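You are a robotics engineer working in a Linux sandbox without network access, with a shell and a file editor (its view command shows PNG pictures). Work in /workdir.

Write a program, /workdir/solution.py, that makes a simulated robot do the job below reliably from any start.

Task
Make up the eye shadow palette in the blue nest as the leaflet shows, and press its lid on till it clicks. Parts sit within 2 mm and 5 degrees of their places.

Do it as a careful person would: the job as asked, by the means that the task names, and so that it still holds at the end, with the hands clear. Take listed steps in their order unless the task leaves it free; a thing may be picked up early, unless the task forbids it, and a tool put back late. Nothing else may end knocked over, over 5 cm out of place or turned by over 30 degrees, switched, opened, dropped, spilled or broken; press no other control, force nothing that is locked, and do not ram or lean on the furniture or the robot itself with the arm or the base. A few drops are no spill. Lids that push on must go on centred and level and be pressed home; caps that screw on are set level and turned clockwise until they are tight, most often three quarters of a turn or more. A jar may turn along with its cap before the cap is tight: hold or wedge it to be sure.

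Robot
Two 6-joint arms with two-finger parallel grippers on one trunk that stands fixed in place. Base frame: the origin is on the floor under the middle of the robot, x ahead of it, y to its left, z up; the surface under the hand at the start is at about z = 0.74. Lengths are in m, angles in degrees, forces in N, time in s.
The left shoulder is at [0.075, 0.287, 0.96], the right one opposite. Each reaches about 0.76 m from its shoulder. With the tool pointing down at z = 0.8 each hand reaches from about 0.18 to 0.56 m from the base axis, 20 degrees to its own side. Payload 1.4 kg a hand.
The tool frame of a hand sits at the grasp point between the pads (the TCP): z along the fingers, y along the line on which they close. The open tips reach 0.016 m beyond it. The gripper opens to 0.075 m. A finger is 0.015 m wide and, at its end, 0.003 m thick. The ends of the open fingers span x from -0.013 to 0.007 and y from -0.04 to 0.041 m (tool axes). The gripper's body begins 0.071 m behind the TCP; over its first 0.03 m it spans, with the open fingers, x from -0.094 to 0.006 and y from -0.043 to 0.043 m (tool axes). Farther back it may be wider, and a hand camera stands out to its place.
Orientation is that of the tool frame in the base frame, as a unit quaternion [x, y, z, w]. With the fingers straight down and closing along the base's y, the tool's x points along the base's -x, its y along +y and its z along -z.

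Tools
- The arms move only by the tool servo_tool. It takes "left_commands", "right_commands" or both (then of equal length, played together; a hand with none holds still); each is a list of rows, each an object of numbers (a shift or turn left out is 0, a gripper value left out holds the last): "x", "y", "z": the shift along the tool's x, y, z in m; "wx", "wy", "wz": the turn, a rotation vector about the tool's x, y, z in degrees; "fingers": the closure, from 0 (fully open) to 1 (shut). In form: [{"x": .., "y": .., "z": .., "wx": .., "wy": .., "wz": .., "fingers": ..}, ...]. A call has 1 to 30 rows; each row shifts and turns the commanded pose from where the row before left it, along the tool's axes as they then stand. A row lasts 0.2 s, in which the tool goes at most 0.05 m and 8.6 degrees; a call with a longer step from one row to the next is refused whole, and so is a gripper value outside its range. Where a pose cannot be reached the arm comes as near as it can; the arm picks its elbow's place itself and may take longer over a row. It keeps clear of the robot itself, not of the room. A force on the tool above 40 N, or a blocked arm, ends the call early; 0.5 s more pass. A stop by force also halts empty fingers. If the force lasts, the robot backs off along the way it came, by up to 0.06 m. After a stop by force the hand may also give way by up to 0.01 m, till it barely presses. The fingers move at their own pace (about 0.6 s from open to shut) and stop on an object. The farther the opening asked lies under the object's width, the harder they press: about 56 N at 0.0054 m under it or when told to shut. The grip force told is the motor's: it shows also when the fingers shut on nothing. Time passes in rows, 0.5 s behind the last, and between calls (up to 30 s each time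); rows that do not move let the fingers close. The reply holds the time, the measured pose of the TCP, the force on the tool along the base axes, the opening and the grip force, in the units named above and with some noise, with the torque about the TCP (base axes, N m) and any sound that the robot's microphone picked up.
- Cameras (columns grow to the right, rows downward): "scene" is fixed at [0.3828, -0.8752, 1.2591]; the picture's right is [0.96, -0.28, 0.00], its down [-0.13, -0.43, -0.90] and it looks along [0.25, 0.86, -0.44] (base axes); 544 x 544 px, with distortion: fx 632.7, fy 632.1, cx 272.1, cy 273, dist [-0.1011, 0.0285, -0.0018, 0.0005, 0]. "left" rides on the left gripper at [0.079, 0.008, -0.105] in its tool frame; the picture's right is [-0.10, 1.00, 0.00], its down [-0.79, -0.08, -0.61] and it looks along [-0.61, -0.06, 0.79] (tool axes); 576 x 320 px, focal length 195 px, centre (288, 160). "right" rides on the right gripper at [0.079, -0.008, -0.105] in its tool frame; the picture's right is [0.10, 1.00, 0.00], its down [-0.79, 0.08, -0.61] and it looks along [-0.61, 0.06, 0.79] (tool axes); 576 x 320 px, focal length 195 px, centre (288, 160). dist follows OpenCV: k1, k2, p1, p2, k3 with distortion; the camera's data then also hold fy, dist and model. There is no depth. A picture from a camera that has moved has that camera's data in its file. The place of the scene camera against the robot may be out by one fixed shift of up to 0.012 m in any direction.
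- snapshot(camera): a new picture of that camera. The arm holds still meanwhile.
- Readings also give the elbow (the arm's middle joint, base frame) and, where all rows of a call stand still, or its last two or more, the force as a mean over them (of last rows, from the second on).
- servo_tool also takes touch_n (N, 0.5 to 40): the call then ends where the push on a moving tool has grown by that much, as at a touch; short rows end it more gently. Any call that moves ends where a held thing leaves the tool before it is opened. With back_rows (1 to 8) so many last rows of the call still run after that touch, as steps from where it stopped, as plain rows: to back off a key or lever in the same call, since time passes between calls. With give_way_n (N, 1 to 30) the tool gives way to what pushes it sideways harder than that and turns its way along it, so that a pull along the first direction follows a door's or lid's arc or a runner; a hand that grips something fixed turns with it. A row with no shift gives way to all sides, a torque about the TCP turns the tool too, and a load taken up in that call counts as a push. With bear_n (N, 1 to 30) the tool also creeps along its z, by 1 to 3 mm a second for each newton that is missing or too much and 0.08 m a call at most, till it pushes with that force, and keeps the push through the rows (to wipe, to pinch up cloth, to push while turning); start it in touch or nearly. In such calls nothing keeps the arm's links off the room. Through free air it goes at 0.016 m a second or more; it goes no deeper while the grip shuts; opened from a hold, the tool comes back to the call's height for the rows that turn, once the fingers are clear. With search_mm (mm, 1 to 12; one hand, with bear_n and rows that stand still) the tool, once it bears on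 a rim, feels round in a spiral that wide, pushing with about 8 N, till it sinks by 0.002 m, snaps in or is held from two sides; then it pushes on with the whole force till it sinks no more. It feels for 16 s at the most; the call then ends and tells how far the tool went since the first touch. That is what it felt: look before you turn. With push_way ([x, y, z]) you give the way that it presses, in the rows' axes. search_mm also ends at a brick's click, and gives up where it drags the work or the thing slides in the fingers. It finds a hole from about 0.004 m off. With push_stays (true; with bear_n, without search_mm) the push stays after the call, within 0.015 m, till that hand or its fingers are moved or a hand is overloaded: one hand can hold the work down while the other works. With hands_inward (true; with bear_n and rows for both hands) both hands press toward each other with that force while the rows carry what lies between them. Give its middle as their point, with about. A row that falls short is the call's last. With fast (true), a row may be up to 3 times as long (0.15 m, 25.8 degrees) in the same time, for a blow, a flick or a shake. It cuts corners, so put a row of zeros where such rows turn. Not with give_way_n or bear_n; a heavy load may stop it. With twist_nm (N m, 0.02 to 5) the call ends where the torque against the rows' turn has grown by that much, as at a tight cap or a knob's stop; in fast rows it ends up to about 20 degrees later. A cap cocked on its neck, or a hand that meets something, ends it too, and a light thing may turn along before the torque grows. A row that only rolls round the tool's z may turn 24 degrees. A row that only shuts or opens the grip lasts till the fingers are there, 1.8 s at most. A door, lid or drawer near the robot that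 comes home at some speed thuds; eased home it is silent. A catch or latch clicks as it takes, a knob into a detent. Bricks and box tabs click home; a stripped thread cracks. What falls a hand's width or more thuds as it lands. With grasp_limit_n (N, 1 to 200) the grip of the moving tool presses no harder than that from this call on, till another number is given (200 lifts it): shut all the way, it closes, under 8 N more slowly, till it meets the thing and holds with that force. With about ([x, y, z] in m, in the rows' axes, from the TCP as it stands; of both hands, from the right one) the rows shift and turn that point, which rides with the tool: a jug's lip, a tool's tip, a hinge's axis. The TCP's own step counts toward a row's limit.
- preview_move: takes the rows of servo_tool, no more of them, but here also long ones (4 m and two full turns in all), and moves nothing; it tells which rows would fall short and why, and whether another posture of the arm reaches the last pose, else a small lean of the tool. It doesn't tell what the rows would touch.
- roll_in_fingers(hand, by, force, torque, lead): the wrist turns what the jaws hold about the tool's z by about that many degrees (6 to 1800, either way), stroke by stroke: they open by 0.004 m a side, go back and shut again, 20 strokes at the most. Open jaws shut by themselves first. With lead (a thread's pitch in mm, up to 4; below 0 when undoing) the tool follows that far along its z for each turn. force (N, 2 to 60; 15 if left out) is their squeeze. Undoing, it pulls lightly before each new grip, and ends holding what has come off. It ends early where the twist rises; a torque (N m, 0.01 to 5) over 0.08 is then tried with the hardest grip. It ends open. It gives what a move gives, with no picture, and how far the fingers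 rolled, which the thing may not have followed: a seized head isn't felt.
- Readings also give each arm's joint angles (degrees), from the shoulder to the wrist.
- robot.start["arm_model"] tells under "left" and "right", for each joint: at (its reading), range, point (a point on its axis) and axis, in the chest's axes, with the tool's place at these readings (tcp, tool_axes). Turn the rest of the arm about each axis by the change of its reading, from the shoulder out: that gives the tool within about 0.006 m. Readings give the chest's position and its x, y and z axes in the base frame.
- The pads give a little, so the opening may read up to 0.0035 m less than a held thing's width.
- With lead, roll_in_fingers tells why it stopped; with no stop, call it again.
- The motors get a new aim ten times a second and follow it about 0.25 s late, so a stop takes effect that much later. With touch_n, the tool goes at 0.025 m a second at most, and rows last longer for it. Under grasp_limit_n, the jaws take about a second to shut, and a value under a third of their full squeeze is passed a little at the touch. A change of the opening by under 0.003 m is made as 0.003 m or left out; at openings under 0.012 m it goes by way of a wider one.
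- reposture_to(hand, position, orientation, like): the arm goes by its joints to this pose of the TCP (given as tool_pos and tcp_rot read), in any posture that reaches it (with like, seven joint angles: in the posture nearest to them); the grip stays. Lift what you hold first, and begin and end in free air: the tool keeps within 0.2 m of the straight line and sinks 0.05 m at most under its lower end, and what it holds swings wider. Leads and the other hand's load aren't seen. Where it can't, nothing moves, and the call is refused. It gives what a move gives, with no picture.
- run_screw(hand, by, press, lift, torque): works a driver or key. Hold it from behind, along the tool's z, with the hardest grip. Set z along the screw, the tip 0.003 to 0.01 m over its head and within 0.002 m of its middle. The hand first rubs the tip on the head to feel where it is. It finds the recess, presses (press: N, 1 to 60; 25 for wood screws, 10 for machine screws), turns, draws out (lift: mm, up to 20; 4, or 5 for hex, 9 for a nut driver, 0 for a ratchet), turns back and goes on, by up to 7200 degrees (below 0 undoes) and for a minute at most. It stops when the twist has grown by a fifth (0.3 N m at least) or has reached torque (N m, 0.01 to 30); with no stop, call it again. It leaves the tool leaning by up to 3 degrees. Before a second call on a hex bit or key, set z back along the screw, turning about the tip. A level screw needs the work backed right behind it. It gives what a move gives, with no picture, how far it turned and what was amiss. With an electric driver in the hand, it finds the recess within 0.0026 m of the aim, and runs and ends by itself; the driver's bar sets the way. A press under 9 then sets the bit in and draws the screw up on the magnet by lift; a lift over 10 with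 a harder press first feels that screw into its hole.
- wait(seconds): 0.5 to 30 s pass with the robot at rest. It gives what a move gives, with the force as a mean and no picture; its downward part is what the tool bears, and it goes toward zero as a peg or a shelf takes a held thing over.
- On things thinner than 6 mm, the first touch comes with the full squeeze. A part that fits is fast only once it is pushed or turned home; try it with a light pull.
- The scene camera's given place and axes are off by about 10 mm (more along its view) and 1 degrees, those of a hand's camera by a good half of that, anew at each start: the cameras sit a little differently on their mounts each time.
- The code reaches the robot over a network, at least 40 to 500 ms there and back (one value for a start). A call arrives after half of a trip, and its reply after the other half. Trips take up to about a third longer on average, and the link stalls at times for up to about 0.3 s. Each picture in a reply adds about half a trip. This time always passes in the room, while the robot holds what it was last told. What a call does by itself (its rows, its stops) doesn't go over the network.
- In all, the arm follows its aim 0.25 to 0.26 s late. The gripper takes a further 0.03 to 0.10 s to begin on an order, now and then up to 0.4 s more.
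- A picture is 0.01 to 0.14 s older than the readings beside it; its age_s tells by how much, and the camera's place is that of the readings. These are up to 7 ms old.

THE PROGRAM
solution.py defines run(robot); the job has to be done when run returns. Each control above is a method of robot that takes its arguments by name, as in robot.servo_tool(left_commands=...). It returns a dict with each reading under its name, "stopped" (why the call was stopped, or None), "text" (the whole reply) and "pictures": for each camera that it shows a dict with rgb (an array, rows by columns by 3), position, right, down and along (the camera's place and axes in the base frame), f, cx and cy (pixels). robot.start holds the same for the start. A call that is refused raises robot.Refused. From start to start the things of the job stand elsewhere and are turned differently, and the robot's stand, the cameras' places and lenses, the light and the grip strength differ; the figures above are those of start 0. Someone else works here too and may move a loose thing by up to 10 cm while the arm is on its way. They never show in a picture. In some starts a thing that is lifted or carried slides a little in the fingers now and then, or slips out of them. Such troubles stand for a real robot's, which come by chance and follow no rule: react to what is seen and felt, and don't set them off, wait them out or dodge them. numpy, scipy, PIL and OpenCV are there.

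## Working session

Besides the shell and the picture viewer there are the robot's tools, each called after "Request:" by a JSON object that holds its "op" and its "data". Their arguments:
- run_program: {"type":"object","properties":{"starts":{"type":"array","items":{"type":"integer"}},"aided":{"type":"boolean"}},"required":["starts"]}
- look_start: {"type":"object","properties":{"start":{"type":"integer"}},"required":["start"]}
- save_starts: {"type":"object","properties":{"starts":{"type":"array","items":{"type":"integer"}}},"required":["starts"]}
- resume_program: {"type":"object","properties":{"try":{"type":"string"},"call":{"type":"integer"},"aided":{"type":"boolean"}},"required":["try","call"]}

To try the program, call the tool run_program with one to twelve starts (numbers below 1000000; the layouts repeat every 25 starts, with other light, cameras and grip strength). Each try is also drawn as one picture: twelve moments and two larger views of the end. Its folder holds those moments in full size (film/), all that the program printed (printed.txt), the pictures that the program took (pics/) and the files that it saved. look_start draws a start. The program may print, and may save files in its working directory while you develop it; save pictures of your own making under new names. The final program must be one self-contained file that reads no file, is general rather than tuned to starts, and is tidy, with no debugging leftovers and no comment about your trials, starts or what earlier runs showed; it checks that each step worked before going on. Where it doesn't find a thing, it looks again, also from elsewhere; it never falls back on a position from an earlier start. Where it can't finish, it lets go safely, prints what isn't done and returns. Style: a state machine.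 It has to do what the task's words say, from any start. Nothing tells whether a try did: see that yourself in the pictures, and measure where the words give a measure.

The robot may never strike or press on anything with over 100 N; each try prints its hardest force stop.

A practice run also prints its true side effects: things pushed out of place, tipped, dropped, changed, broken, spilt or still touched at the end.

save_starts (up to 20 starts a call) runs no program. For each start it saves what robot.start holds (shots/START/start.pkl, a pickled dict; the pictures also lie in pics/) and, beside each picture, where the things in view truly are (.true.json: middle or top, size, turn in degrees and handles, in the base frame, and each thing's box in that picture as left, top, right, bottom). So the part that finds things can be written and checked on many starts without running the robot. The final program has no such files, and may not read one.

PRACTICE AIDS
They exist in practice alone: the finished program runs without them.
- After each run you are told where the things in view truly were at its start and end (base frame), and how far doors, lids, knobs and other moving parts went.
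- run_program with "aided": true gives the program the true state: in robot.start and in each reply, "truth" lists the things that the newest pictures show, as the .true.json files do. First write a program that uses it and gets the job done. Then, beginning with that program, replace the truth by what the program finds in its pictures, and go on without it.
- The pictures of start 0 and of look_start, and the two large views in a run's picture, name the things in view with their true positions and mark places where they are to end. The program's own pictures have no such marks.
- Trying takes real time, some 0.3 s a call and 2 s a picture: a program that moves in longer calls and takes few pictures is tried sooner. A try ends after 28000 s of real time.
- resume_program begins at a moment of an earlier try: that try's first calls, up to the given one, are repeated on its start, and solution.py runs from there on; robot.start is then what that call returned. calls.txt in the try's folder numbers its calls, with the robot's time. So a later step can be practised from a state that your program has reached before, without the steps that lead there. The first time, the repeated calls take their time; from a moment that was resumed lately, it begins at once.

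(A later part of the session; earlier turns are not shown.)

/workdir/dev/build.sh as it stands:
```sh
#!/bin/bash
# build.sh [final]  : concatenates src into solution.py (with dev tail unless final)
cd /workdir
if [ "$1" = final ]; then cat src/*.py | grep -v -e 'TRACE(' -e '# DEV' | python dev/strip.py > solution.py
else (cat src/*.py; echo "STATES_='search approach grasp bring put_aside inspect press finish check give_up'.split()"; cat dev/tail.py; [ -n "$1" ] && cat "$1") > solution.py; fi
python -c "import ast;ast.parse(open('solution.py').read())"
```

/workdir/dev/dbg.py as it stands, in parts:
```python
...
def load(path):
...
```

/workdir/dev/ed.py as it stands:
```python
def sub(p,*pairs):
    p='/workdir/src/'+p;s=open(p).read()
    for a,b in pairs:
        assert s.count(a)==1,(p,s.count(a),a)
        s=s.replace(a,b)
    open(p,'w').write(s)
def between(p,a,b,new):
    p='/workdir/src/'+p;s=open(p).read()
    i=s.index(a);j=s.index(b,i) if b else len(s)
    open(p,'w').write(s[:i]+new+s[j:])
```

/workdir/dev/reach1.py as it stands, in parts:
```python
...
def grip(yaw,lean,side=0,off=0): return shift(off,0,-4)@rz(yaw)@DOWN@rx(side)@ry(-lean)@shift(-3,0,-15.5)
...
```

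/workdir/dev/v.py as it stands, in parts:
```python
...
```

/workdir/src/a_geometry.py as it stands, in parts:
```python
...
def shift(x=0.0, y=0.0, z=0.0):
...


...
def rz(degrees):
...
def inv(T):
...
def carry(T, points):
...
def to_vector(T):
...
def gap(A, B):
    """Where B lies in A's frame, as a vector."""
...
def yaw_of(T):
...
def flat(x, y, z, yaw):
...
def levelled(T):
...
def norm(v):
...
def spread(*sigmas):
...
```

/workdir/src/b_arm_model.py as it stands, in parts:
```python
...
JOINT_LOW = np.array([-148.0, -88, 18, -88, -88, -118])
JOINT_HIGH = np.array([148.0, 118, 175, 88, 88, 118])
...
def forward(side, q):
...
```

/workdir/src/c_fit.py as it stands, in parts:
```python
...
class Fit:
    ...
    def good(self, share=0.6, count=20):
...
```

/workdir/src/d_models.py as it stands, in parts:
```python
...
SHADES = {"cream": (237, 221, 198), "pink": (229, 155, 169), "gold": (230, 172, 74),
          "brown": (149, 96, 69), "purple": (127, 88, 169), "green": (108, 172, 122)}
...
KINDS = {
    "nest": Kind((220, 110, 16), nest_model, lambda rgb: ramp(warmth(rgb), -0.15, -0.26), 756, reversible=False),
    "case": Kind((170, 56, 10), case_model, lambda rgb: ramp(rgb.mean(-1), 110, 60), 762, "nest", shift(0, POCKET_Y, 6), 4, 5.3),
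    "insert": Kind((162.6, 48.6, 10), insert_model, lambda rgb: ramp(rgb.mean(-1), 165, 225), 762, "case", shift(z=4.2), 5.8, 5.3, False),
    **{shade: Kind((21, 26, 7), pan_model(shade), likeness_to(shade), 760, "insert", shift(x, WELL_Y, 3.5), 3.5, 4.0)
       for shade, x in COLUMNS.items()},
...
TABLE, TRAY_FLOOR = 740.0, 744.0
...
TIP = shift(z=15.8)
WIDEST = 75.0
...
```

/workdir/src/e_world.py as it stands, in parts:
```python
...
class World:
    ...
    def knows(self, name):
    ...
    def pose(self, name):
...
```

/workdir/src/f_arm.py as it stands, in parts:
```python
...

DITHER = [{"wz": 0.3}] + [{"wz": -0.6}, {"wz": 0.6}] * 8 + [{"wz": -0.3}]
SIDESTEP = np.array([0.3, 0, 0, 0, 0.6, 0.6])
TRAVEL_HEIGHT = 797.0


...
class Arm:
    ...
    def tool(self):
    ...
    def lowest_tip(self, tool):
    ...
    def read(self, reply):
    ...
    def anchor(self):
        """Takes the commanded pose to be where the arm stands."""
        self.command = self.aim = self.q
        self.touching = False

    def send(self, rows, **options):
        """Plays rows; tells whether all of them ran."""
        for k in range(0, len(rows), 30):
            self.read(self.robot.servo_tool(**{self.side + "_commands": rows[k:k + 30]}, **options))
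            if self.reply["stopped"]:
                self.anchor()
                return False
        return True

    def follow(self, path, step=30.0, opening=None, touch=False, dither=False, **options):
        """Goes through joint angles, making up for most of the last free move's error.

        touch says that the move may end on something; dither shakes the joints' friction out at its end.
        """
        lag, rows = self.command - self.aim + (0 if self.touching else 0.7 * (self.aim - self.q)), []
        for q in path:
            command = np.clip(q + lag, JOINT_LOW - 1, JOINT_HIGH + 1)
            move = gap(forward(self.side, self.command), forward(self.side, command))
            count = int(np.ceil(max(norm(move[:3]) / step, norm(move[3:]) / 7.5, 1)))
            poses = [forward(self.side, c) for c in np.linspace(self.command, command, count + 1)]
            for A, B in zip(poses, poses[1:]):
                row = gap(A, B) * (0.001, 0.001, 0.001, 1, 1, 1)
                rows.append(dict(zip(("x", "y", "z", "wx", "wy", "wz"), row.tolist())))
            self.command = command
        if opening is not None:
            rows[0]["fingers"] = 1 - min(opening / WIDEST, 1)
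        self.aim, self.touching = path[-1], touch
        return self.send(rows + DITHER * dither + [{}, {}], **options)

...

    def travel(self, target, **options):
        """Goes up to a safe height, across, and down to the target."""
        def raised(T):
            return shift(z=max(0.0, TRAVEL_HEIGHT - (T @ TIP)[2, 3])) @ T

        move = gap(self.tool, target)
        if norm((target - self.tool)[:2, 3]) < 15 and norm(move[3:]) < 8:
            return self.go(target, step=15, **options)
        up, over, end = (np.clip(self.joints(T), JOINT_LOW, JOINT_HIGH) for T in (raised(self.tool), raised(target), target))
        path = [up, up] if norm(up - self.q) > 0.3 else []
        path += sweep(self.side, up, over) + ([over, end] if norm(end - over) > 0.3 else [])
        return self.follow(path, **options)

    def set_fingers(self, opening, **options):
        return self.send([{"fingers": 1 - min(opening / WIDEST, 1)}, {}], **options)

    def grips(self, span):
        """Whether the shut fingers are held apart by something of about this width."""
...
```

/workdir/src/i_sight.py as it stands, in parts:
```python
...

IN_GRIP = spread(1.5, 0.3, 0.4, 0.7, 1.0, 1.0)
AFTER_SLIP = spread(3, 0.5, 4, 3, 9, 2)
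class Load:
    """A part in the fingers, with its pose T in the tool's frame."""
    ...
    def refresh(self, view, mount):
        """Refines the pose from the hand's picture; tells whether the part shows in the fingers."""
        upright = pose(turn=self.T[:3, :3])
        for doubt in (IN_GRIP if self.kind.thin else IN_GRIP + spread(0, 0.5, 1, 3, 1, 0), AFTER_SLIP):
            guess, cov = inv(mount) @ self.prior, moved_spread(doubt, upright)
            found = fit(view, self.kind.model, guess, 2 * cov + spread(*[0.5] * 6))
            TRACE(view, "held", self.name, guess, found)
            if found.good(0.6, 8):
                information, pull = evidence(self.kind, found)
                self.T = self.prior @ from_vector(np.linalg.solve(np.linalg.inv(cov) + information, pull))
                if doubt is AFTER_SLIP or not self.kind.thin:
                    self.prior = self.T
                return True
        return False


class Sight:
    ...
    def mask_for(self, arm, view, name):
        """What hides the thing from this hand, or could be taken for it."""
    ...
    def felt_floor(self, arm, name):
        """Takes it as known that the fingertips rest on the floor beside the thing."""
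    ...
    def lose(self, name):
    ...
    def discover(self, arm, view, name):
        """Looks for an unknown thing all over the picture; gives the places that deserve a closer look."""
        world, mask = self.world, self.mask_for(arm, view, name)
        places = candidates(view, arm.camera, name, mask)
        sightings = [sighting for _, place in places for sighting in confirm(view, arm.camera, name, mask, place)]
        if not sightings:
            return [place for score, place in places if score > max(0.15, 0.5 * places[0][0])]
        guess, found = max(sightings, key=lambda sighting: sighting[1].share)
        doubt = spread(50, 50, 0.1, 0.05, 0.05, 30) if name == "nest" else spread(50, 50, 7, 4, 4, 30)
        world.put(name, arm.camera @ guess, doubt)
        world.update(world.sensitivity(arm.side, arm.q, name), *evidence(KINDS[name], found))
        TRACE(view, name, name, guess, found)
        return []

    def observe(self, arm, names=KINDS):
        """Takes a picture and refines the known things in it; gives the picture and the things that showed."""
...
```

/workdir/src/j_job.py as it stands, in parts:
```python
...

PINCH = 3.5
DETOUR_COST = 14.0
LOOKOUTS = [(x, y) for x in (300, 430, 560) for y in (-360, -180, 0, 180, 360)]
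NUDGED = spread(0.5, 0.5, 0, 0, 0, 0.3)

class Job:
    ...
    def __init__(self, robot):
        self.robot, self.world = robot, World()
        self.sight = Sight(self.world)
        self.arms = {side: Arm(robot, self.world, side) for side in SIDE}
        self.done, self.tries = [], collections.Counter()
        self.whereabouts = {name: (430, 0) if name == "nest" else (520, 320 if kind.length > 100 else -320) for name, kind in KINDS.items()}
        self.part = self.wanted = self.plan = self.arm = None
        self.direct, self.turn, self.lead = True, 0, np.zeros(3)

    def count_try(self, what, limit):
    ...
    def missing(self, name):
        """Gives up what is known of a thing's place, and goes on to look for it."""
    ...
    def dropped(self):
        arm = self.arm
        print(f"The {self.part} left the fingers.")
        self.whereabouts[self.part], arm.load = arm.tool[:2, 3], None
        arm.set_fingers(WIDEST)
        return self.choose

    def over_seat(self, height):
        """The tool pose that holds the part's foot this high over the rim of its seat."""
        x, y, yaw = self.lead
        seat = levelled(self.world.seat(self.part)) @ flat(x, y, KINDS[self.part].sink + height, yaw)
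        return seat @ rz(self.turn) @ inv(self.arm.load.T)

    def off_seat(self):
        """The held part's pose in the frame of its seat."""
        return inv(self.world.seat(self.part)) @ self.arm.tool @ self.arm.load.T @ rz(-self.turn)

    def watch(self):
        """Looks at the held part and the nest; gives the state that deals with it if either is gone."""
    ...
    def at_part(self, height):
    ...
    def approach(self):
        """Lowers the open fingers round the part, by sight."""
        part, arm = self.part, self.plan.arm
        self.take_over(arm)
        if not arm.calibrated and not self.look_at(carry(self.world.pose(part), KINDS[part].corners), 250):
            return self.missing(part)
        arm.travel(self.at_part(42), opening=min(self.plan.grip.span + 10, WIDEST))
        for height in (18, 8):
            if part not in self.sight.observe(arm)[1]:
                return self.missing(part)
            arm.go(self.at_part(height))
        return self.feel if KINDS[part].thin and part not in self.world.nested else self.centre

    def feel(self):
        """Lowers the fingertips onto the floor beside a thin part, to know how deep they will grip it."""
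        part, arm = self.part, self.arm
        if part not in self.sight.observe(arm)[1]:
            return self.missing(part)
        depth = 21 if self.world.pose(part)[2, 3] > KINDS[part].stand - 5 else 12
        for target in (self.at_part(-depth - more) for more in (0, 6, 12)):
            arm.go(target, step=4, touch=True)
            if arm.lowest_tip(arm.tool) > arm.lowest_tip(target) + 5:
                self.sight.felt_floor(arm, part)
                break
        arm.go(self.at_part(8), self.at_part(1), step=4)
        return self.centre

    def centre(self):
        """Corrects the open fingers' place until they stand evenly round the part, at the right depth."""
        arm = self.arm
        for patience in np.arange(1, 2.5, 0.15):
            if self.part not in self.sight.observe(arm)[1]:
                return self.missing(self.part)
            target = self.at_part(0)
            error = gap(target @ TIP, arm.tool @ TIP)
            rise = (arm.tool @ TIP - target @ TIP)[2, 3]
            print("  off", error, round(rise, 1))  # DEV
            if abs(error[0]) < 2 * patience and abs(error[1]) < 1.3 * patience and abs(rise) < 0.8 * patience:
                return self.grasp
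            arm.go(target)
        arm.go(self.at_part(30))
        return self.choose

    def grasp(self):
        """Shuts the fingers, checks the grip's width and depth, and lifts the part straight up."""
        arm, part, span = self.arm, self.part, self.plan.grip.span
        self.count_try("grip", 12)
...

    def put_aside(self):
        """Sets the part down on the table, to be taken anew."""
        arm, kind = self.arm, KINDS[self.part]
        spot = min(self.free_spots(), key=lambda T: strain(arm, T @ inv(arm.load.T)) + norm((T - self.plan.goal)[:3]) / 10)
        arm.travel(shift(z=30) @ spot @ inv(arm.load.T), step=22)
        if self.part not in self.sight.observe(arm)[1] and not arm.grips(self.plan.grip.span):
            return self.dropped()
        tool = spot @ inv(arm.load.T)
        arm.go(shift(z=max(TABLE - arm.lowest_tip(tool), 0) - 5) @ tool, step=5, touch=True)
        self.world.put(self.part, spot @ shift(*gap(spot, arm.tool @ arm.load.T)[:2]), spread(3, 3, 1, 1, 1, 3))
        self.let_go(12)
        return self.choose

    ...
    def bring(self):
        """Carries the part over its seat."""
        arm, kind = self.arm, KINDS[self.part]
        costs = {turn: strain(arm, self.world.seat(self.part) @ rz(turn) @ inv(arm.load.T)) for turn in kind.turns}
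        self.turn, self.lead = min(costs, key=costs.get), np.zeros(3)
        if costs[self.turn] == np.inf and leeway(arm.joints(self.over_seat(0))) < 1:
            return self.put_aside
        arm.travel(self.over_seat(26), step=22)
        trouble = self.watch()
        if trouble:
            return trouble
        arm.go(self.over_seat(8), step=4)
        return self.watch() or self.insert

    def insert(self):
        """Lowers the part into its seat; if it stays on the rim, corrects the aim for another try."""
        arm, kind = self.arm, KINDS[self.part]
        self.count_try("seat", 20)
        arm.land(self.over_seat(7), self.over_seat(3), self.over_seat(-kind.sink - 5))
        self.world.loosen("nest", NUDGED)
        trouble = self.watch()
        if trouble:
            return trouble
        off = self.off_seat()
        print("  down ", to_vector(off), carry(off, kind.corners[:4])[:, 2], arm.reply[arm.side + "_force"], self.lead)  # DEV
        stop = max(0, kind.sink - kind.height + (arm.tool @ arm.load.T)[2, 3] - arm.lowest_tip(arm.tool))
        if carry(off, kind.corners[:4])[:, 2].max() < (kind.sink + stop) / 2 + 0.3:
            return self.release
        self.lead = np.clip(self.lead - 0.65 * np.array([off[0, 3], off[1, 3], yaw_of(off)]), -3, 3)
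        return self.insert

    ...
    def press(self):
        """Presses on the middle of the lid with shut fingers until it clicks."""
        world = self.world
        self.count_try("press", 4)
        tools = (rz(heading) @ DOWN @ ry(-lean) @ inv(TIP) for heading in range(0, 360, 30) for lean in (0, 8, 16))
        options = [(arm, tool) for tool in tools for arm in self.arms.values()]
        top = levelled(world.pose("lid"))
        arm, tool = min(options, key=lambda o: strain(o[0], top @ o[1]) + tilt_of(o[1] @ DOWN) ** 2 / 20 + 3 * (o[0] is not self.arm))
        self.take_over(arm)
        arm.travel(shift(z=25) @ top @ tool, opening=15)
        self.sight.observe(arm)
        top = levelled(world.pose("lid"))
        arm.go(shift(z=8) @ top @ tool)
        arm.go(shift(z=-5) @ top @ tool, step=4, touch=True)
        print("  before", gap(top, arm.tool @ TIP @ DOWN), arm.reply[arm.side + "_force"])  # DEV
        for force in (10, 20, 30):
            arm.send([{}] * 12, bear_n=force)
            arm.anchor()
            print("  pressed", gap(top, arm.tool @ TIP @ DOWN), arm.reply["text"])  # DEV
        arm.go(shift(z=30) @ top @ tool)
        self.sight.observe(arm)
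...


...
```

View /tmp/a.png

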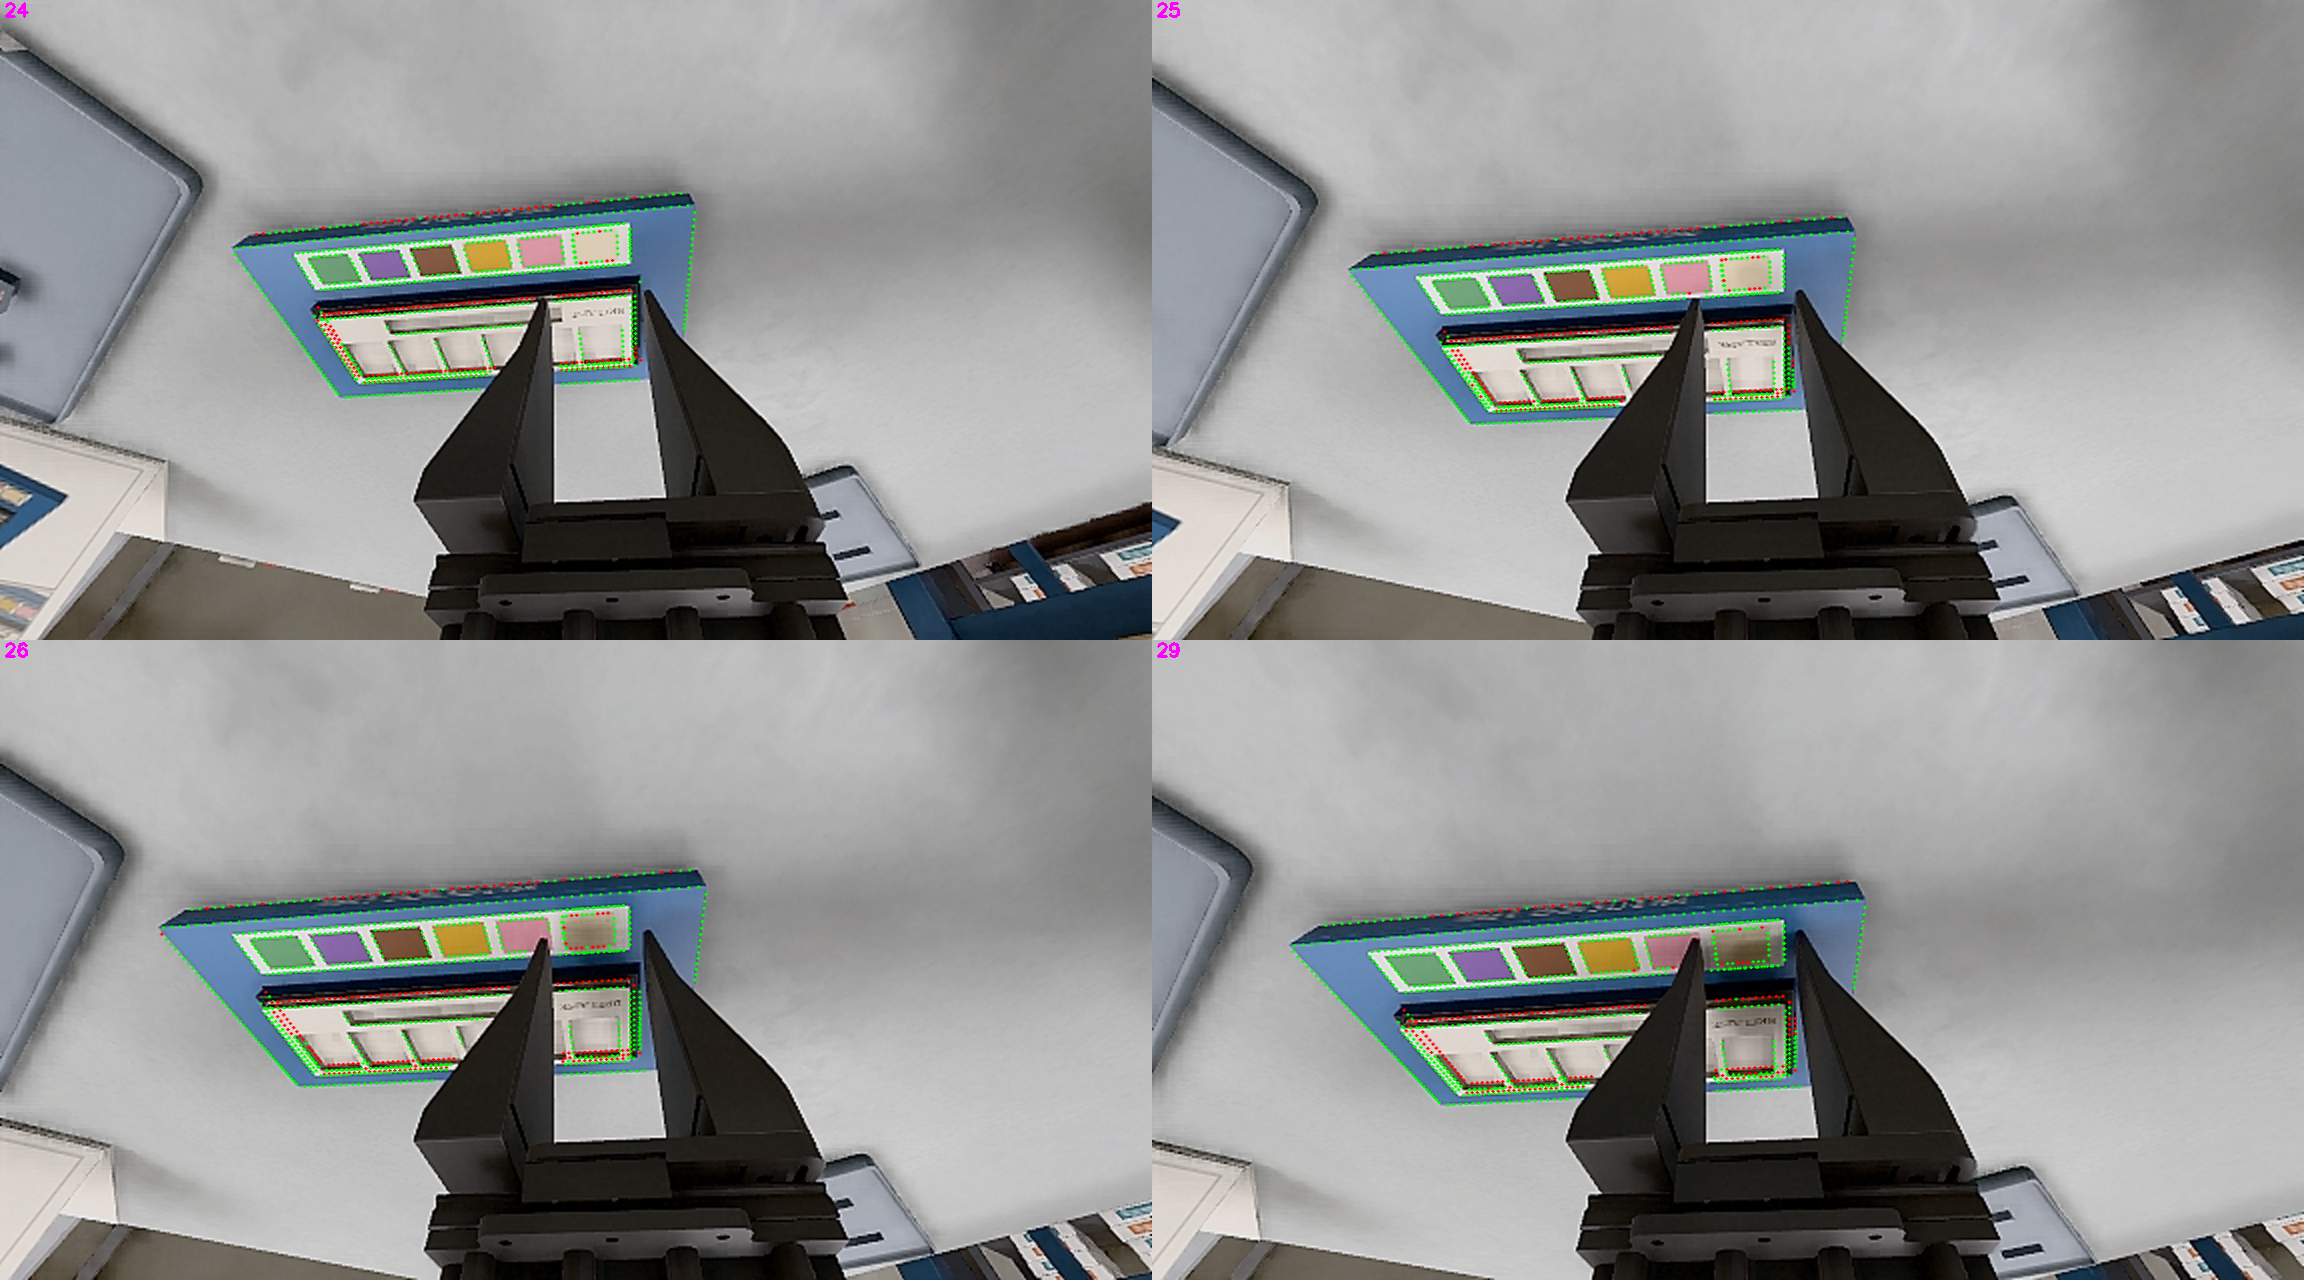

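```bash
cd /workdir; cat > /tmp/e.py <<'EOF'
exec(open('/workdir/dev/ed.py').read())
sub('f_arm.py',
("""DITHER = [{"wz": 0.3}] + [{"wz": -0.6}, {"wz": 0.6}] * 8 + [{"wz": -0.3}]
""",""),
("TRAVEL_HEIGHT = 797.0\n","RUN_UP, OVERTRAVEL = 16.0, 9.0\nTRAVEL_HEIGHT = 797.0\n"),
("""        self.command = self.aim = self.q
        self.touching = False
""","""        self.command, self.lag, self.descents = self.q, np.zeros(6), 0
"""))
between('f_arm.py','    def follow(','    def travel(','''    def rows_to(self, q, step):
        """The rows that take the commanded pose to these joint angles, plus the arm's lag."""
        command = np.clip(np.clip(q, JOINT_LOW, JOINT_HIGH) + self.lag, JOINT_LOW - 1, JOINT_HIGH + 1)
        move = gap(forward(self.side, self.command), forward(self.side, command))
        count = int(np.ceil(max(norm(move[:3]) / step, norm(move[3:]) / 7.5, 1)))
        poses = [forward(self.side, c) for c in np.linspace(self.command, command, count + 1)]
        self.command = command
        steps = (gap(A, B) * (0.001, 0.001, 0.001, 1, 1, 1) for A, B in zip(poses, poses[1:]))
        return [dict(zip(("x", "y", "z", "wx", "wy", "wz"), row.tolist())) for row in steps]

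    def follow(self, path, step=30.0, opening=None):
        """Goes through joint angles, at so many mm a row, and comes to rest."""
        rows = [row for q, size in zip(path, np.broadcast_to(step, len(path))) for row in self.rows_to(q, size)]
        if opening is not None:
            rows[0]["fingers"] = 1 - min(opening / WIDEST, 1)
        return self.send(rows + [{}, {}])

    def joints(self, target):
        return self.world.joints(self.side, target)

    def go(self, *targets, step=8.0, opening=None):
        """Short, straight moves."""
        return self.follow([self.joints(T) for T in targets], step, opening)

    def lower(self, target):
        """Comes down to a pose in free air with every joint turning the same way each time, and learns the lag."""
        goal = np.clip(self.joints(target), JOINT_LOW, JOINT_HIGH)
        if self.follow([self.joints(shift(z=RUN_UP) @ target) + SIDESTEP, self.joints(shift(z=6) @ target), goal], (8, 4, 3)):
            self.descents += 1
            self.lag = self.lag + max(0.9 / self.descents, 0.4) * np.clip(goal - self.q, -2, 2)

    def land(self, contact, depth=0.0):
        """Comes down in the same way onto something, and bears on it lightly even if it is met deeper."""
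        above, near, beyond = (self.joints(shift(z=z) @ contact) for z in (RUN_UP, 4, -depth - OVERTRAVEL))
        return self.follow([above + SIDESTEP, near, beyond], (8, 4, 2.5))

''')
sub('f_arm.py',
("""        move = gap(self.tool, target)
        if norm(""","""        move, self.descents = gap(self.tool, target), 0
        if norm("""),
("""    def travel(self, target, **options):""","""    def travel(self, target, step=30.0, opening=None):"""),
("return self.go(target, step=15, **options)","return self.go(target, step=15, opening=opening)"),
("return self.follow(path, **options)","return self.follow(path, step, opening)"),
("""    def set_fingers(self, opening, **options):
        return self.send([{"fingers": 1 - min(opening / WIDEST, 1)}, {}], **options)""",
"""    def set_fingers(self, opening):
        return self.send([{"fingers": 1 - min(opening / WIDEST, 1)}, {}])"""))
sub('i_sight.py',
("IN_GRIP = spread(1.5, 0.3, 0.4, 0.7, 1.0, 1.0)","IN_GRIP = spread(2.5, 0.3, 0.25, 0.7, 1.0, 1.0)"),
("""            if found.good(0.6, 8):""","""            if found.good(0.45 if self.kind.small else 0.6, 7):"""),
("""                return True
        return False


class Sight""","""                return True
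        return False

    def move_along_ray(self, tool, mount, drop):
        \"\"\"Shifts the pose along the camera's line of sight, by as much as lowers it by drop.\"\"\"
        ray = self.T[:3, 3] - mount[:3, 3]
        self.T = self.prior = shift(*ray * drop / -(tool[2, :3] @ ray)) @ self.T


class Sight"""),
("""        world, mask = self.world, self.mask_for(arm, view, name)
""","""        world, mask = self.world, self.mask_for(arm, view, name)
        if name in SHADES and not world.knows("nest"):
            return []
"""))
sub('j_job.py',("PINCH = 3.5","PINCH = 4.0"),
("""        self.direct, self.turn, self.lead = True, 0, np.zeros(3)
""","""        self.direct, self.turn, self.lead, self.landings, self.rise = True, 0, np.zeros(3), 0, 0.0
"""))
between('j_job.py','    def over_seat(','    def off_seat(','''    def over_seat(self, height, aside=(0, 0, 0)):
        """The tool pose that holds the part's foot this high over the rim of its seat."""
        x, y, yaw = self.lead + aside
        seat = levelled(self.world.seat(self.part)) @ flat(x, y, KINDS[self.part].sink + height, yaw)
        return seat @ rz(self.turn) @ inv(self.arm.load.T)

    def correct_aim(self, aside=(0, 0, 0)):
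        """Learns from where the held part has come down."""
        off = self.off_seat()
        self.landings += 1
        miss = np.array([off[0, 3], off[1, 3], yaw_of(off)]) - aside
        self.lead = np.clip(self.lead - max(1 / (self.landings + 0.3), 0.35) * miss, -5, 5)

''')
between('j_job.py','        arm.travel(self.at_part(42)','    def put_aside(','''        arm.travel(self.at_part(42), opening=min(self.plan.grip.span + 10, WIDEST))
        for height in (20, 12):
            if part not in self.sight.observe(arm)[1]:
                return self.missing(part)
            arm.lower(self.at_part(height))
        self.rise = 0.5
        return self.feel if KINDS[part].thin and part not in self.world.nested else self.centre

    def feel(self):
        """Lowers the fingertips onto the floor beside a thin part, to know how deep they will grip it."""
        part, arm = self.part, self.arm
        if part not in self.sight.observe(arm)[1]:
            return self.missing(part)
        on_stand = self.world.pose(part)[2, 3] > KINDS[part].stand - 5
        arm.land(self.at_part(0), 11 if on_stand else 3)
        self.sight.felt_floor(arm, part)
        return self.centre

    def centre(self):
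        """Corrects the open fingers' place until they stand evenly round the part, at the right depth."""
        arm = self.arm
        for patience in np.arange(1, 2.5, 0.2):
            arm.lower(self.at_part(self.rise))
            if self.part not in self.sight.observe(arm)[1]:
                return self.missing(self.part)
            target = self.at_part(self.rise) @ TIP
            error, too_high = gap(target, arm.tool @ TIP), (arm.tool @ TIP - target)[2, 3]
            print("  off", error, round(too_high, 1))  # DEV
            if abs(error[0]) < 2.5 * patience and abs(error[1]) < 1.5 * patience and abs(too_high) < patience:
                return self.grasp
        arm.go(self.at_part(30))
        return self.choose

    def grasp(self):
        """Shuts the fingers, checks the grip's width and depth, and lifts the part straight up."""
        arm, part, span = self.arm, self.part, self.plan.grip.span
        self.count_try("grip", 12)
        before = arm.tool  # DEV
        arm.set_fingers(span - PINCH)
        print("  width", round(arm.opening, 1), arm.reply[arm.side + "_grasp_force"], "moved", (arm.tool - before)[:3, 3])  # DEV
        if not arm.grips(span):
            arm.set_fingers(span + 10)
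            arm.go(shift(z=30) @ arm.tool)
            return self.missing(part)
        arm.go(shift(z=-OVERTRAVEL) @ arm.tool, step=3)
        too_high = (arm.tool @ TIP - self.at_part(0) @ TIP)[2, 3]
        print("  rise", round(too_high, 1))  # DEV
        if abs(too_high) > (1.3 if KINDS[part].thin else 2.0):
            arm.go(arm.tool)
            arm.set_fingers(span + 10)
            self.rise = np.clip(self.rise - 0.5 * too_high, -1.5, 2)
            return self.centre
        lying = inv(arm.tool) @ self.world.pose(part)
        lying[1, 3] = 0
        self.sight.lose(part)
        arm.load = Load(part, lying)
        arm.go(shift(z=16) @ arm.tool, shift(z=34) @ arm.tool)
        if part not in self.sight.observe(arm, [])[1] and not arm.grips(span):
            return self.dropped()
        print("  in hand", gap(lying, arm.load.T))  # DEV
        return self.bring if self.direct else self.put_aside

''')
sub('j_job.py',
("arm.go(shift(z=max(TABLE - arm.lowest_tip(tool), 0) - 5) @ tool, step=5, touch=True)","arm.land(shift(z=max(TABLE - arm.lowest_tip(tool), 0)) @ tool)"),
("""        arm = self.arm
        arm.set_fingers(arm.opening + wider)
        arm.load = None
        arm.go(shift(z=10) @ arm.tool, shift(z=35) @ arm.tool)""","""        arm = self.arm
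        arm.set_fingers(arm.opening + wider)
        arm.load = None
        arm.go(shift(z=14) @ arm.tool, shift(z=35) @ arm.tool)"""),
("self.turn, self.lead = min(costs, key=costs.get), np.zeros(3)","self.turn, self.lead, self.landings = min(costs, key=costs.get), np.zeros(3), 0"),
("arm.travel(self.over_seat(26), step=22)","arm.travel(self.over_seat(30), step=22)"),
("""        arm.go(self.over_seat(8), step=4)
        return self.watch() or self.insert
""","""        arm.lower(self.over_seat(10))
        return self.watch() or (self.gauge if kind.small else self.insert)

    def gauge(self):
        \"\"\"Rests a pan across a corner of its well, which tells exactly how far down it is held.\"\"\"
        arm, kind = self.arm, KINDS[self.part]
        arm.land(self.over_seat(0, ACROSS_CORNER), 2)
        trouble = self.watch()
        if trouble:
            return trouble
        print("  gauge", to_vector(self.off_seat()), arm.reply[arm.side + "_force"])  # DEV
        arm.load.move_along_ray(arm.tool, arm.mount, self.off_seat()[2, 3] - kind.sink)
        self.correct_aim(ACROSS_CORNER)
        return self.insert
"""),
("NUDGED =","ACROSS_CORNER = (3.5, -3.5, 0)\nNUDGED ="),
("arm.land(self.over_seat(7), self.over_seat(3), self.over_seat(-kind.sink - 5))","arm.land(self.over_seat(0), kind.sink / 2)"),
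("""        if carry(off, kind.corners[:4])[:, 2].max() < (kind.sink + stop) / 2 + 0.3:
            return self.release
        self.lead = np.clip(self.lead - 0.65 * np.array([off[0, 3], off[1, 3], yaw_of(off)]), -3, 3)
""","""        if carry(off, kind.corners[:4])[:, 2].max() < (kind.sink + stop) / 2 + 0.3:
            return self.release
        self.correct_aim()
"""),
("""        arm.go(shift(z=8) @ top @ tool)
        arm.go(shift(z=-5) @ top @ tool, step=4, touch=True)
""","""        arm.land(top @ tool)
"""))
EOF
python /tmp/e.py; dev/build.sh
```

```text
(no output)
```

Request:
{"op": "run_program", "data": {"starts": [1], "aided": true}}

```text
start 1: the program ran to its end; ended at 273 s after 124 calls; force stops 0; side effects: palette insert is still touched; palette cream is still touched; picture: runs/024_start1/film.png
truly, at the start (base frame, m): palette nest middle [0.409, -0.007, 0.748], turned -50.0 degrees; palette case middle [0.467, 0.409, 0.757], turned -106.0 degrees; palette insert middle [0.552, 0.385, 0.757], turned -106.0 degrees; eye shadow pan middle [0.619, -0.257, 0.756], turned -106.0 degrees; eye shadow pan middle [0.6, -0.322, 0.756], turned -106.0 degrees; eye shadow pan middle [0.581, -0.388, 0.756], turned -106.0 degrees; eye shadow pan middle [0.542, -0.235, 0.756], turned -106.0 degrees; eye shadow pan middle [0.523, -0.301, 0.756], turned -106.0 degrees; eye shadow pan middle [0.505, -0.366, 0.756], turned -106.0 degrees; shadow applicator middle [0.441, -0.277, 0.756], turned -106.0 degrees; palette lid middle [0.636, 0.36, 0.757], turned -106.0 degrees; gift box middle [0.19, 0.74, 0.885], turned 0.0 degrees; yellow t-shirt middle [0.31, -0.686, 0.775], its own corners (two of the hem, then the upper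 outer ends) [[0.305, -0.767, 0.742], [0.287, -0.691, 0.741], [0.408, -0.67, 0.741], [0.237, -0.747, 0.743]], the middle of its top edge [0.362, -0.594, 0.742], 17% lying open; gift box lid middle [0.19, 0.817, 0.977], turned to 110.0 degrees (shut 0.0, open 115.0); small parcel middle [0.4, 0.8, 0.9], turned 0.0 degrees; first palette tray middle [0.552, 0.385, 0.75], turned -106.0 degrees
truly, at the end (base frame, m): palette nest middle [0.409, -0.007, 0.748], turned -50.0 degrees; palette case middle [0.415, -0.001, 0.757], turned 130.0 degrees; palette insert middle [0.415, -0.001, 0.761], turned -50.0 degrees; eye shadow pan middle [0.619, -0.257, 0.756], turned -106.0 degrees; eye shadow pan middle [0.383, 0.057, 0.768], turned -51.0 degrees; eye shadow pan middle [0.582, -0.388, 0.756], turned -106.0 degrees; eye shadow pan middle [0.542, -0.235, 0.756], turned -106.0 degrees; eye shadow pan middle [0.523, -0.301, 0.756], turned -106.0 degrees; eye shadow pan middle [0.505, -0.366, 0.756], turned -106.0 degrees; shadow applicator middle [0.441, -0.277, 0.756], turned -106.0 degrees; palette lid middle [0.636, 0.36, 0.757], turned -106.0 degrees; first palette tray middle [0.552, 0.385, 0.75], turned -106.0 degrees; second palette tray middle [0.518, -0.299, 0.746], turned -106.0 degrees; gift box middle [0.19, 0.74, 0.885], turned 0.0 degrees
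truly, parts that move: gift box lid turns from 0 (shut) to 115 (open) degrees: 110 at the start, 110 to 110 on the way, 110 at the end
h 48.1 23.9 moved [ 0.9  0.3 -1.4]
  rise -0.4
  in hand [-0.7  0.1 -0.3 -0.2  0.1  0.2]
[bring insert c45 p18]
  down  [ 0.3 -0.6  0.3 -0.3 -0.   0. ] [0.5 0.5 0.2 0.2] [1.2, -0.1, 3.7] [0. 0. 0.]
  lies  [-0.1 -0.6 -0.1  0.5  0.1  0. ]
[search cream c55 p22]
  plan right 13 True (270, 22, 0, 0)
[approach cream c61 p25]
  felt 12.3 3.7
  off [ 0.3 -2.2  1.  -0.6  0.5  0.1] -1.1
  off [ 0.8  0.1  0.6 -0.3  0.4  0.2] -0.8
[grasp cream c72 p30]
  width 20.0 17.6 moved [0.7 0.1 1.9]
  rise 0.4
  in hand [-0.  -2.   0.8  0.  -0.   0. ]
[bring cream c77 p31]
  gauge [ 1.1 -1.5  1.5  0.5  0.3  0. ] [-0.5, -0.5, 3.7]
  down  [0.  3.  5.4 0.9 0.5 0.2] [5.3 5.1 5.5 5.7] [-0.8, -0.5, 4.0] [ 1.8  0.6 -0. ]
  down  [ 0.5 -0.5  4.2  0.   0.4  0. ] [4.3 4.1 4.1 4.3] [-1.8, -1.8, 4.5] [ 1.8 -0.7 -0.1]
  down  [ 0.8  1.   4.5  0.2  0.4 -0.1] [4.6 4.4 4.5 4.7] [-1.6, -2.0, 5.3] [ 1.6 -0.5 -0.1]
  down  [ 0.2 -1.6  3.7  0.1  0.4 -0.1] [3.7 3.6 3.6 3.8] [0.0, -1.4, 5.4] [ 1.3 -0.8 -0.1]
  down  [ 0.7  0.7  4.5 -0.3  0.2  0. ] [4.6 4.5 4.4 4.5] [-1.7, -1.7, 5.4] [ 1.2 -0.3 -0.1]
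  down  [ 0.3 -1.1  3.7  0.3  0.4 -0.1] [3.7 3.5 3.6 3.8] [-1.2, -0.7, 6.7] [ 1.  -0.5 -0.1]
  down  [0.7 1.9 4.6 0.  0.4 0.2] [4.7 4.5 4.5 4.7] [-1.5, -1.1, 4.8] [ 0.9 -0.1 -0.1]
  down  [-0.4 -0.6  3.6  0.4  0.7 -0.1] [3.7 3.4 3.6 3.9] [-1.3, -0.3, 6.2] [ 0.6 -0.8 -0.1]
  down  [ 0.1 -0.2  3.7  0.3  0.5  0.1] [3.8 3.6 3.7 3.9] [-1.9, -1.1, 6.1] [ 0.8 -0.6 -0.1]
  down  [ 0.2 -0.2  3.7  0.2  0.5 -0.1] [3.8 3.6 3.7 3.9] [-1.2, -0.2, 4.4] [ 0.7 -0.5 -0.1]
  down  [-0.5  1.7  3.8  0.5  0.7  0.1] [3.8 3.5 3.8 4. ] [-0.7, -0.7, 4.9] [ 0.6 -0.5 -0.1]
  down  [-0.4  1.   3.7  0.3  0.6  0.2] [3.8 3.6 3.7 3.9] [-0.6, -1.2, 4.5] [ 0.8 -1.1 -0.1]
  down  [-0.4  0.7  3.7  0.2  0.6  0.1] [3.7 3.5 3.6 3.8] [-1.9, -1.1, 4.1] [ 1.  -1.4 -0.2]
  down  [-0.4 -0.3  3.6  0.2  0.6 -0. ] [3.6 3.4 3.5 3.8] [-1.0, 0.0, 4.5] [ 1.1 -1.7 -0.2]
  down  [ 0.   0.   3.7  0.1  0.7 -0. ] [3.8 3.5 3.6 3.8] [-1.2, -1.0, 6.0] [ 1.2 -1.6 -0.2]
  down  [-0.2  0.5  3.8  0.2  0.6  0. ] [3.9 3.7 3.8 4. ] [-1.2, -1.1, 3.9] [ 1.2 -1.6 -0.2]
  down  [-0.5 -0.4  3.8  0.4  0.6  0.1] [3.8 3.6 3.7 3.9] [-0.8, -1.1, 4.4] [ 1.3 -1.7 -0.2]
  down  [-0.4  0.3  3.8  0.3  0.6 -0.2] [3.8 3.6 3.7 4. ] [-0.6, -1.5, 5.0] [ 1.5 -1.6 -0.2]
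  down  [-0.4 -0.2  3.7  0.2  0.7 -0. ] [3.8 3.6 3.7 3.9] [-0.5, 0.4, 3.1] [ 1.6 -1.7 -0.2]
  down  [0.2 0.5 3.8 0.6 0.8 0.1] [3.8 3.5 3.8 4.1] [-0.7, -0.4, 3.3] [ 1.7 -1.6 -0.2]
Not done: too many tries to seat the cream
```

```bash
cd /workdir; cut -c1-130 runs/024*/printed.txt | head -150
```

```text
[search nest c0 p0]
[search case c6 p3]
  plan left 0 True (0, 0, 0, 14)
[approach case c8 p4]
  off [-1.8  1.1 -1.8 -0.1 -0.2 -0.2] 1.8
  off [ 0.1  0.9 -0.5 -0.2 -0.1  0.2] 0.5
[grasp case c17 p8]
  width 55.1 23.2 moved [ 1.1 -2.  -0.5]
  rise 0.3
  in hand [-3.  -0.  -0.1 -0.2 -0.9 -0.3]
[bring case c22 p9]
  down  [-2.7 -0.4  1.1  0.4 -0.3  0.1] [0.4 1.4 1.8 0.8] [1.1, -0.8, 3.6] [0. 0. 0.]
  lies  [-0.7 -0.5  1.5  0.8  0.5 -0. ]
  plan left 12 True (0, 0, 0, 14)
[approach insert c31 p13]
  off [ 0.7  0.6 -2.  -0.3  0.3 -0.2] 2.0
  off [-0.4 -1.4 -0.5  0.   0.1  0.1] 0.5
[grasp insert c40 p17]
  width 48.1 23.9 moved [ 0.9  0.3 -1.4]
  rise -0.4
  in hand [-0.7  0.1 -0.3 -0.2  0.1  0.2]
[bring insert c45 p18]
  down  [ 0.3 -0.6  0.3 -0.3 -0.   0. ] [0.5 0.5 0.2 0.2] [1.2, -0.1, 3.7] [0. 0. 0.]
  lies  [-0.1 -0.6 -0.1  0.5  0.1  0. ]
[search cream c55 p22]
  plan right 13 True (270, 22, 0, 0)
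[approach cream c61 p25]
  felt 12.3 3.7
  off [ 0.3 -2.2  1.  -0.6  0.5  0.1] -1.1
  off [ 0.8  0.1  0.6 -0.3  0.4  0.2] -0.8
[grasp cream c72 p30]
  width 20.0 17.6 moved [0.7 0.1 1.9]
  rise 0.4
  in hand [-0.  -2.   0.8  0.  -0.   0. ]
[bring cream c77 p31]
  gauge [ 1.1 -1.5  1.5  0.5  0.3  0. ] [-0.5, -0.5, 3.7]
  down  [0.  3.  5.4 0.9 0.5 0.2] [5.3 5.1 5.5 5.7] [-0.8, -0.5, 4.0] [ 1.8  0.6 -0. ]
  down  [ 0.5 -0.5  4.2  0.   0.4  0. ] [4.3 4.1 4.1 4.3] [-1.8, -1.8, 4.5] [ 1.8 -0.7 -0.1]
  down  [ 0.8  1.   4.5  0.2  0.4 -0.1] [4.6 4.4 4.5 4.7] [-1.6, -2.0, 5.3] [ 1.6 -0.5 -0.1]
  down  [ 0.2 -1.6  3.7  0.1  0.4 -0.1] [3.7 3.6 3.6 3.8] [0.0, -1.4, 5.4] [ 1.3 -0.8 -0.1]
  down  [ 0.7  0.7  4.5 -0.3  0.2  0. ] [4.6 4.5 4.4 4.5] [-1.7, -1.7, 5.4] [ 1.2 -0.3 -0.1]
  down  [ 0.3 -1.1  3.7  0.3  0.4 -0.1] [3.7 3.5 3.6 3.8] [-1.2, -0.7, 6.7] [ 1.  -0.5 -0.1]
  down  [0.7 1.9 4.6 0.  0.4 0.2] [4.7 4.5 4.5 4.7] [-1.5, -1.1, 4.8] [ 0.9 -0.1 -0.1]
  down  [-0.4 -0.6  3.6  0.4  0.7 -0.1] [3.7 3.4 3.6 3.9] [-1.3, -0.3, 6.2] [ 0.6 -0.8 -0.1]
  down  [ 0.1 -0.2  3.7  0.3  0.5  0.1] [3.8 3.6 3.7 3.9] [-1.9, -1.1, 6.1] [ 0.8 -0.6 -0.1]
  down  [ 0.2 -0.2  3.7  0.2  0.5 -0.1] [3.8 3.6 3.7 3.9] [-1.2, -0.2, 4.4] [ 0.7 -0.5 -0.1]
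  down  [-0.5  1.7  3.8  0.5  0.7  0.1] [3.8 3.5 3.8 4. ] [-0.7, -0.7, 4.9] [ 0.6 -0.5 -0.1]
  down  [-0.4  1.   3.7  0.3  0.6  0.2] [3.8 3.6 3.7 3.9] [-0.6, -1.2, 4.5] [ 0.8 -1.1 -0.1]
  down  [-0.4  0.7  3.7  0.2  0.6  0.1] [3.7 3.5 3.6 3.8] [-1.9, -1.1, 4.1] [ 1.  -1.4 -0.2]
  down  [-0.4 -0.3  3.6  0.2  0.6 -0. ] [3.6 3.4 3.5 3.8] [-1.0, 0.0, 4.5] [ 1.1 -1.7 -0.2]
  down  [ 0.   0.   3.7  0.1  0.7 -0. ] [3.8 3.5 3.6 3.8] [-1.2, -1.0, 6.0] [ 1.2 -1.6 -0.2]
  down  [-0.2  0.5  3.8  0.2  0.6  0. ] [3.9 3.7 3.8 4. ] [-1.2, -1.1, 3.9] [ 1.2 -1.6 -0.2]
  down  [-0.5 -0.4  3.8  0.4  0.6  0.1] [3.8 3.6 3.7 3.9] [-0.8, -1.1, 4.4] [ 1.3 -1.7 -0.2]
  down  [-0.4  0.3  3.8  0.3  0.6 -0.2] [3.8 3.6 3.7 4. ] [-0.6, -1.5, 5.0] [ 1.5 -1.6 -0.2]
  down  [-0.4 -0.2  3.7  0.2  0.7 -0. ] [3.8 3.6 3.7 3.9] [-0.5, 0.4, 3.1] [ 1.6 -1.7 -0.2]
  down  [0.2 0.5 3.8 0.6 0.8 0.1] [3.8 3.5 3.8 4.1] [-0.7, -0.4, 3.3] [ 1.7 -1.6 -0.2]
Not done: too many tries to seat the cream
```

```bash
cd /workdir/dev; RAW=1 python v.py 024_start1 29-36 5 235,100,100,90 4
```

```text
29 approach cream right cream:0.78/24 pink:1.00/80 brown:1.00/29 green:1.00/33
30 grasp cream right held:1.00/18
31 bring cream right held:1.00/18 nest:0.93/551 case:0.64/12 insert:1.00/308
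32 bring cream right held:1.00/18 nest:0.94/599 case:1.00/18 insert:1.00/292
33 bring cream right held:1.00/18 nest:0.92/603 case:0.95/15 insert:1.00/291
34 bring cream right held:1.00/18 nest:0.96/614 case:0.87/17 insert:0.99/311
35 bring cream right held:0.67/12 nest:0.95/615 case:0.87/16 insert:1.00/295
36 bring cream right held:0.51/8 nest:0.95/618 case:0.83/15 insert:1.00/300
```

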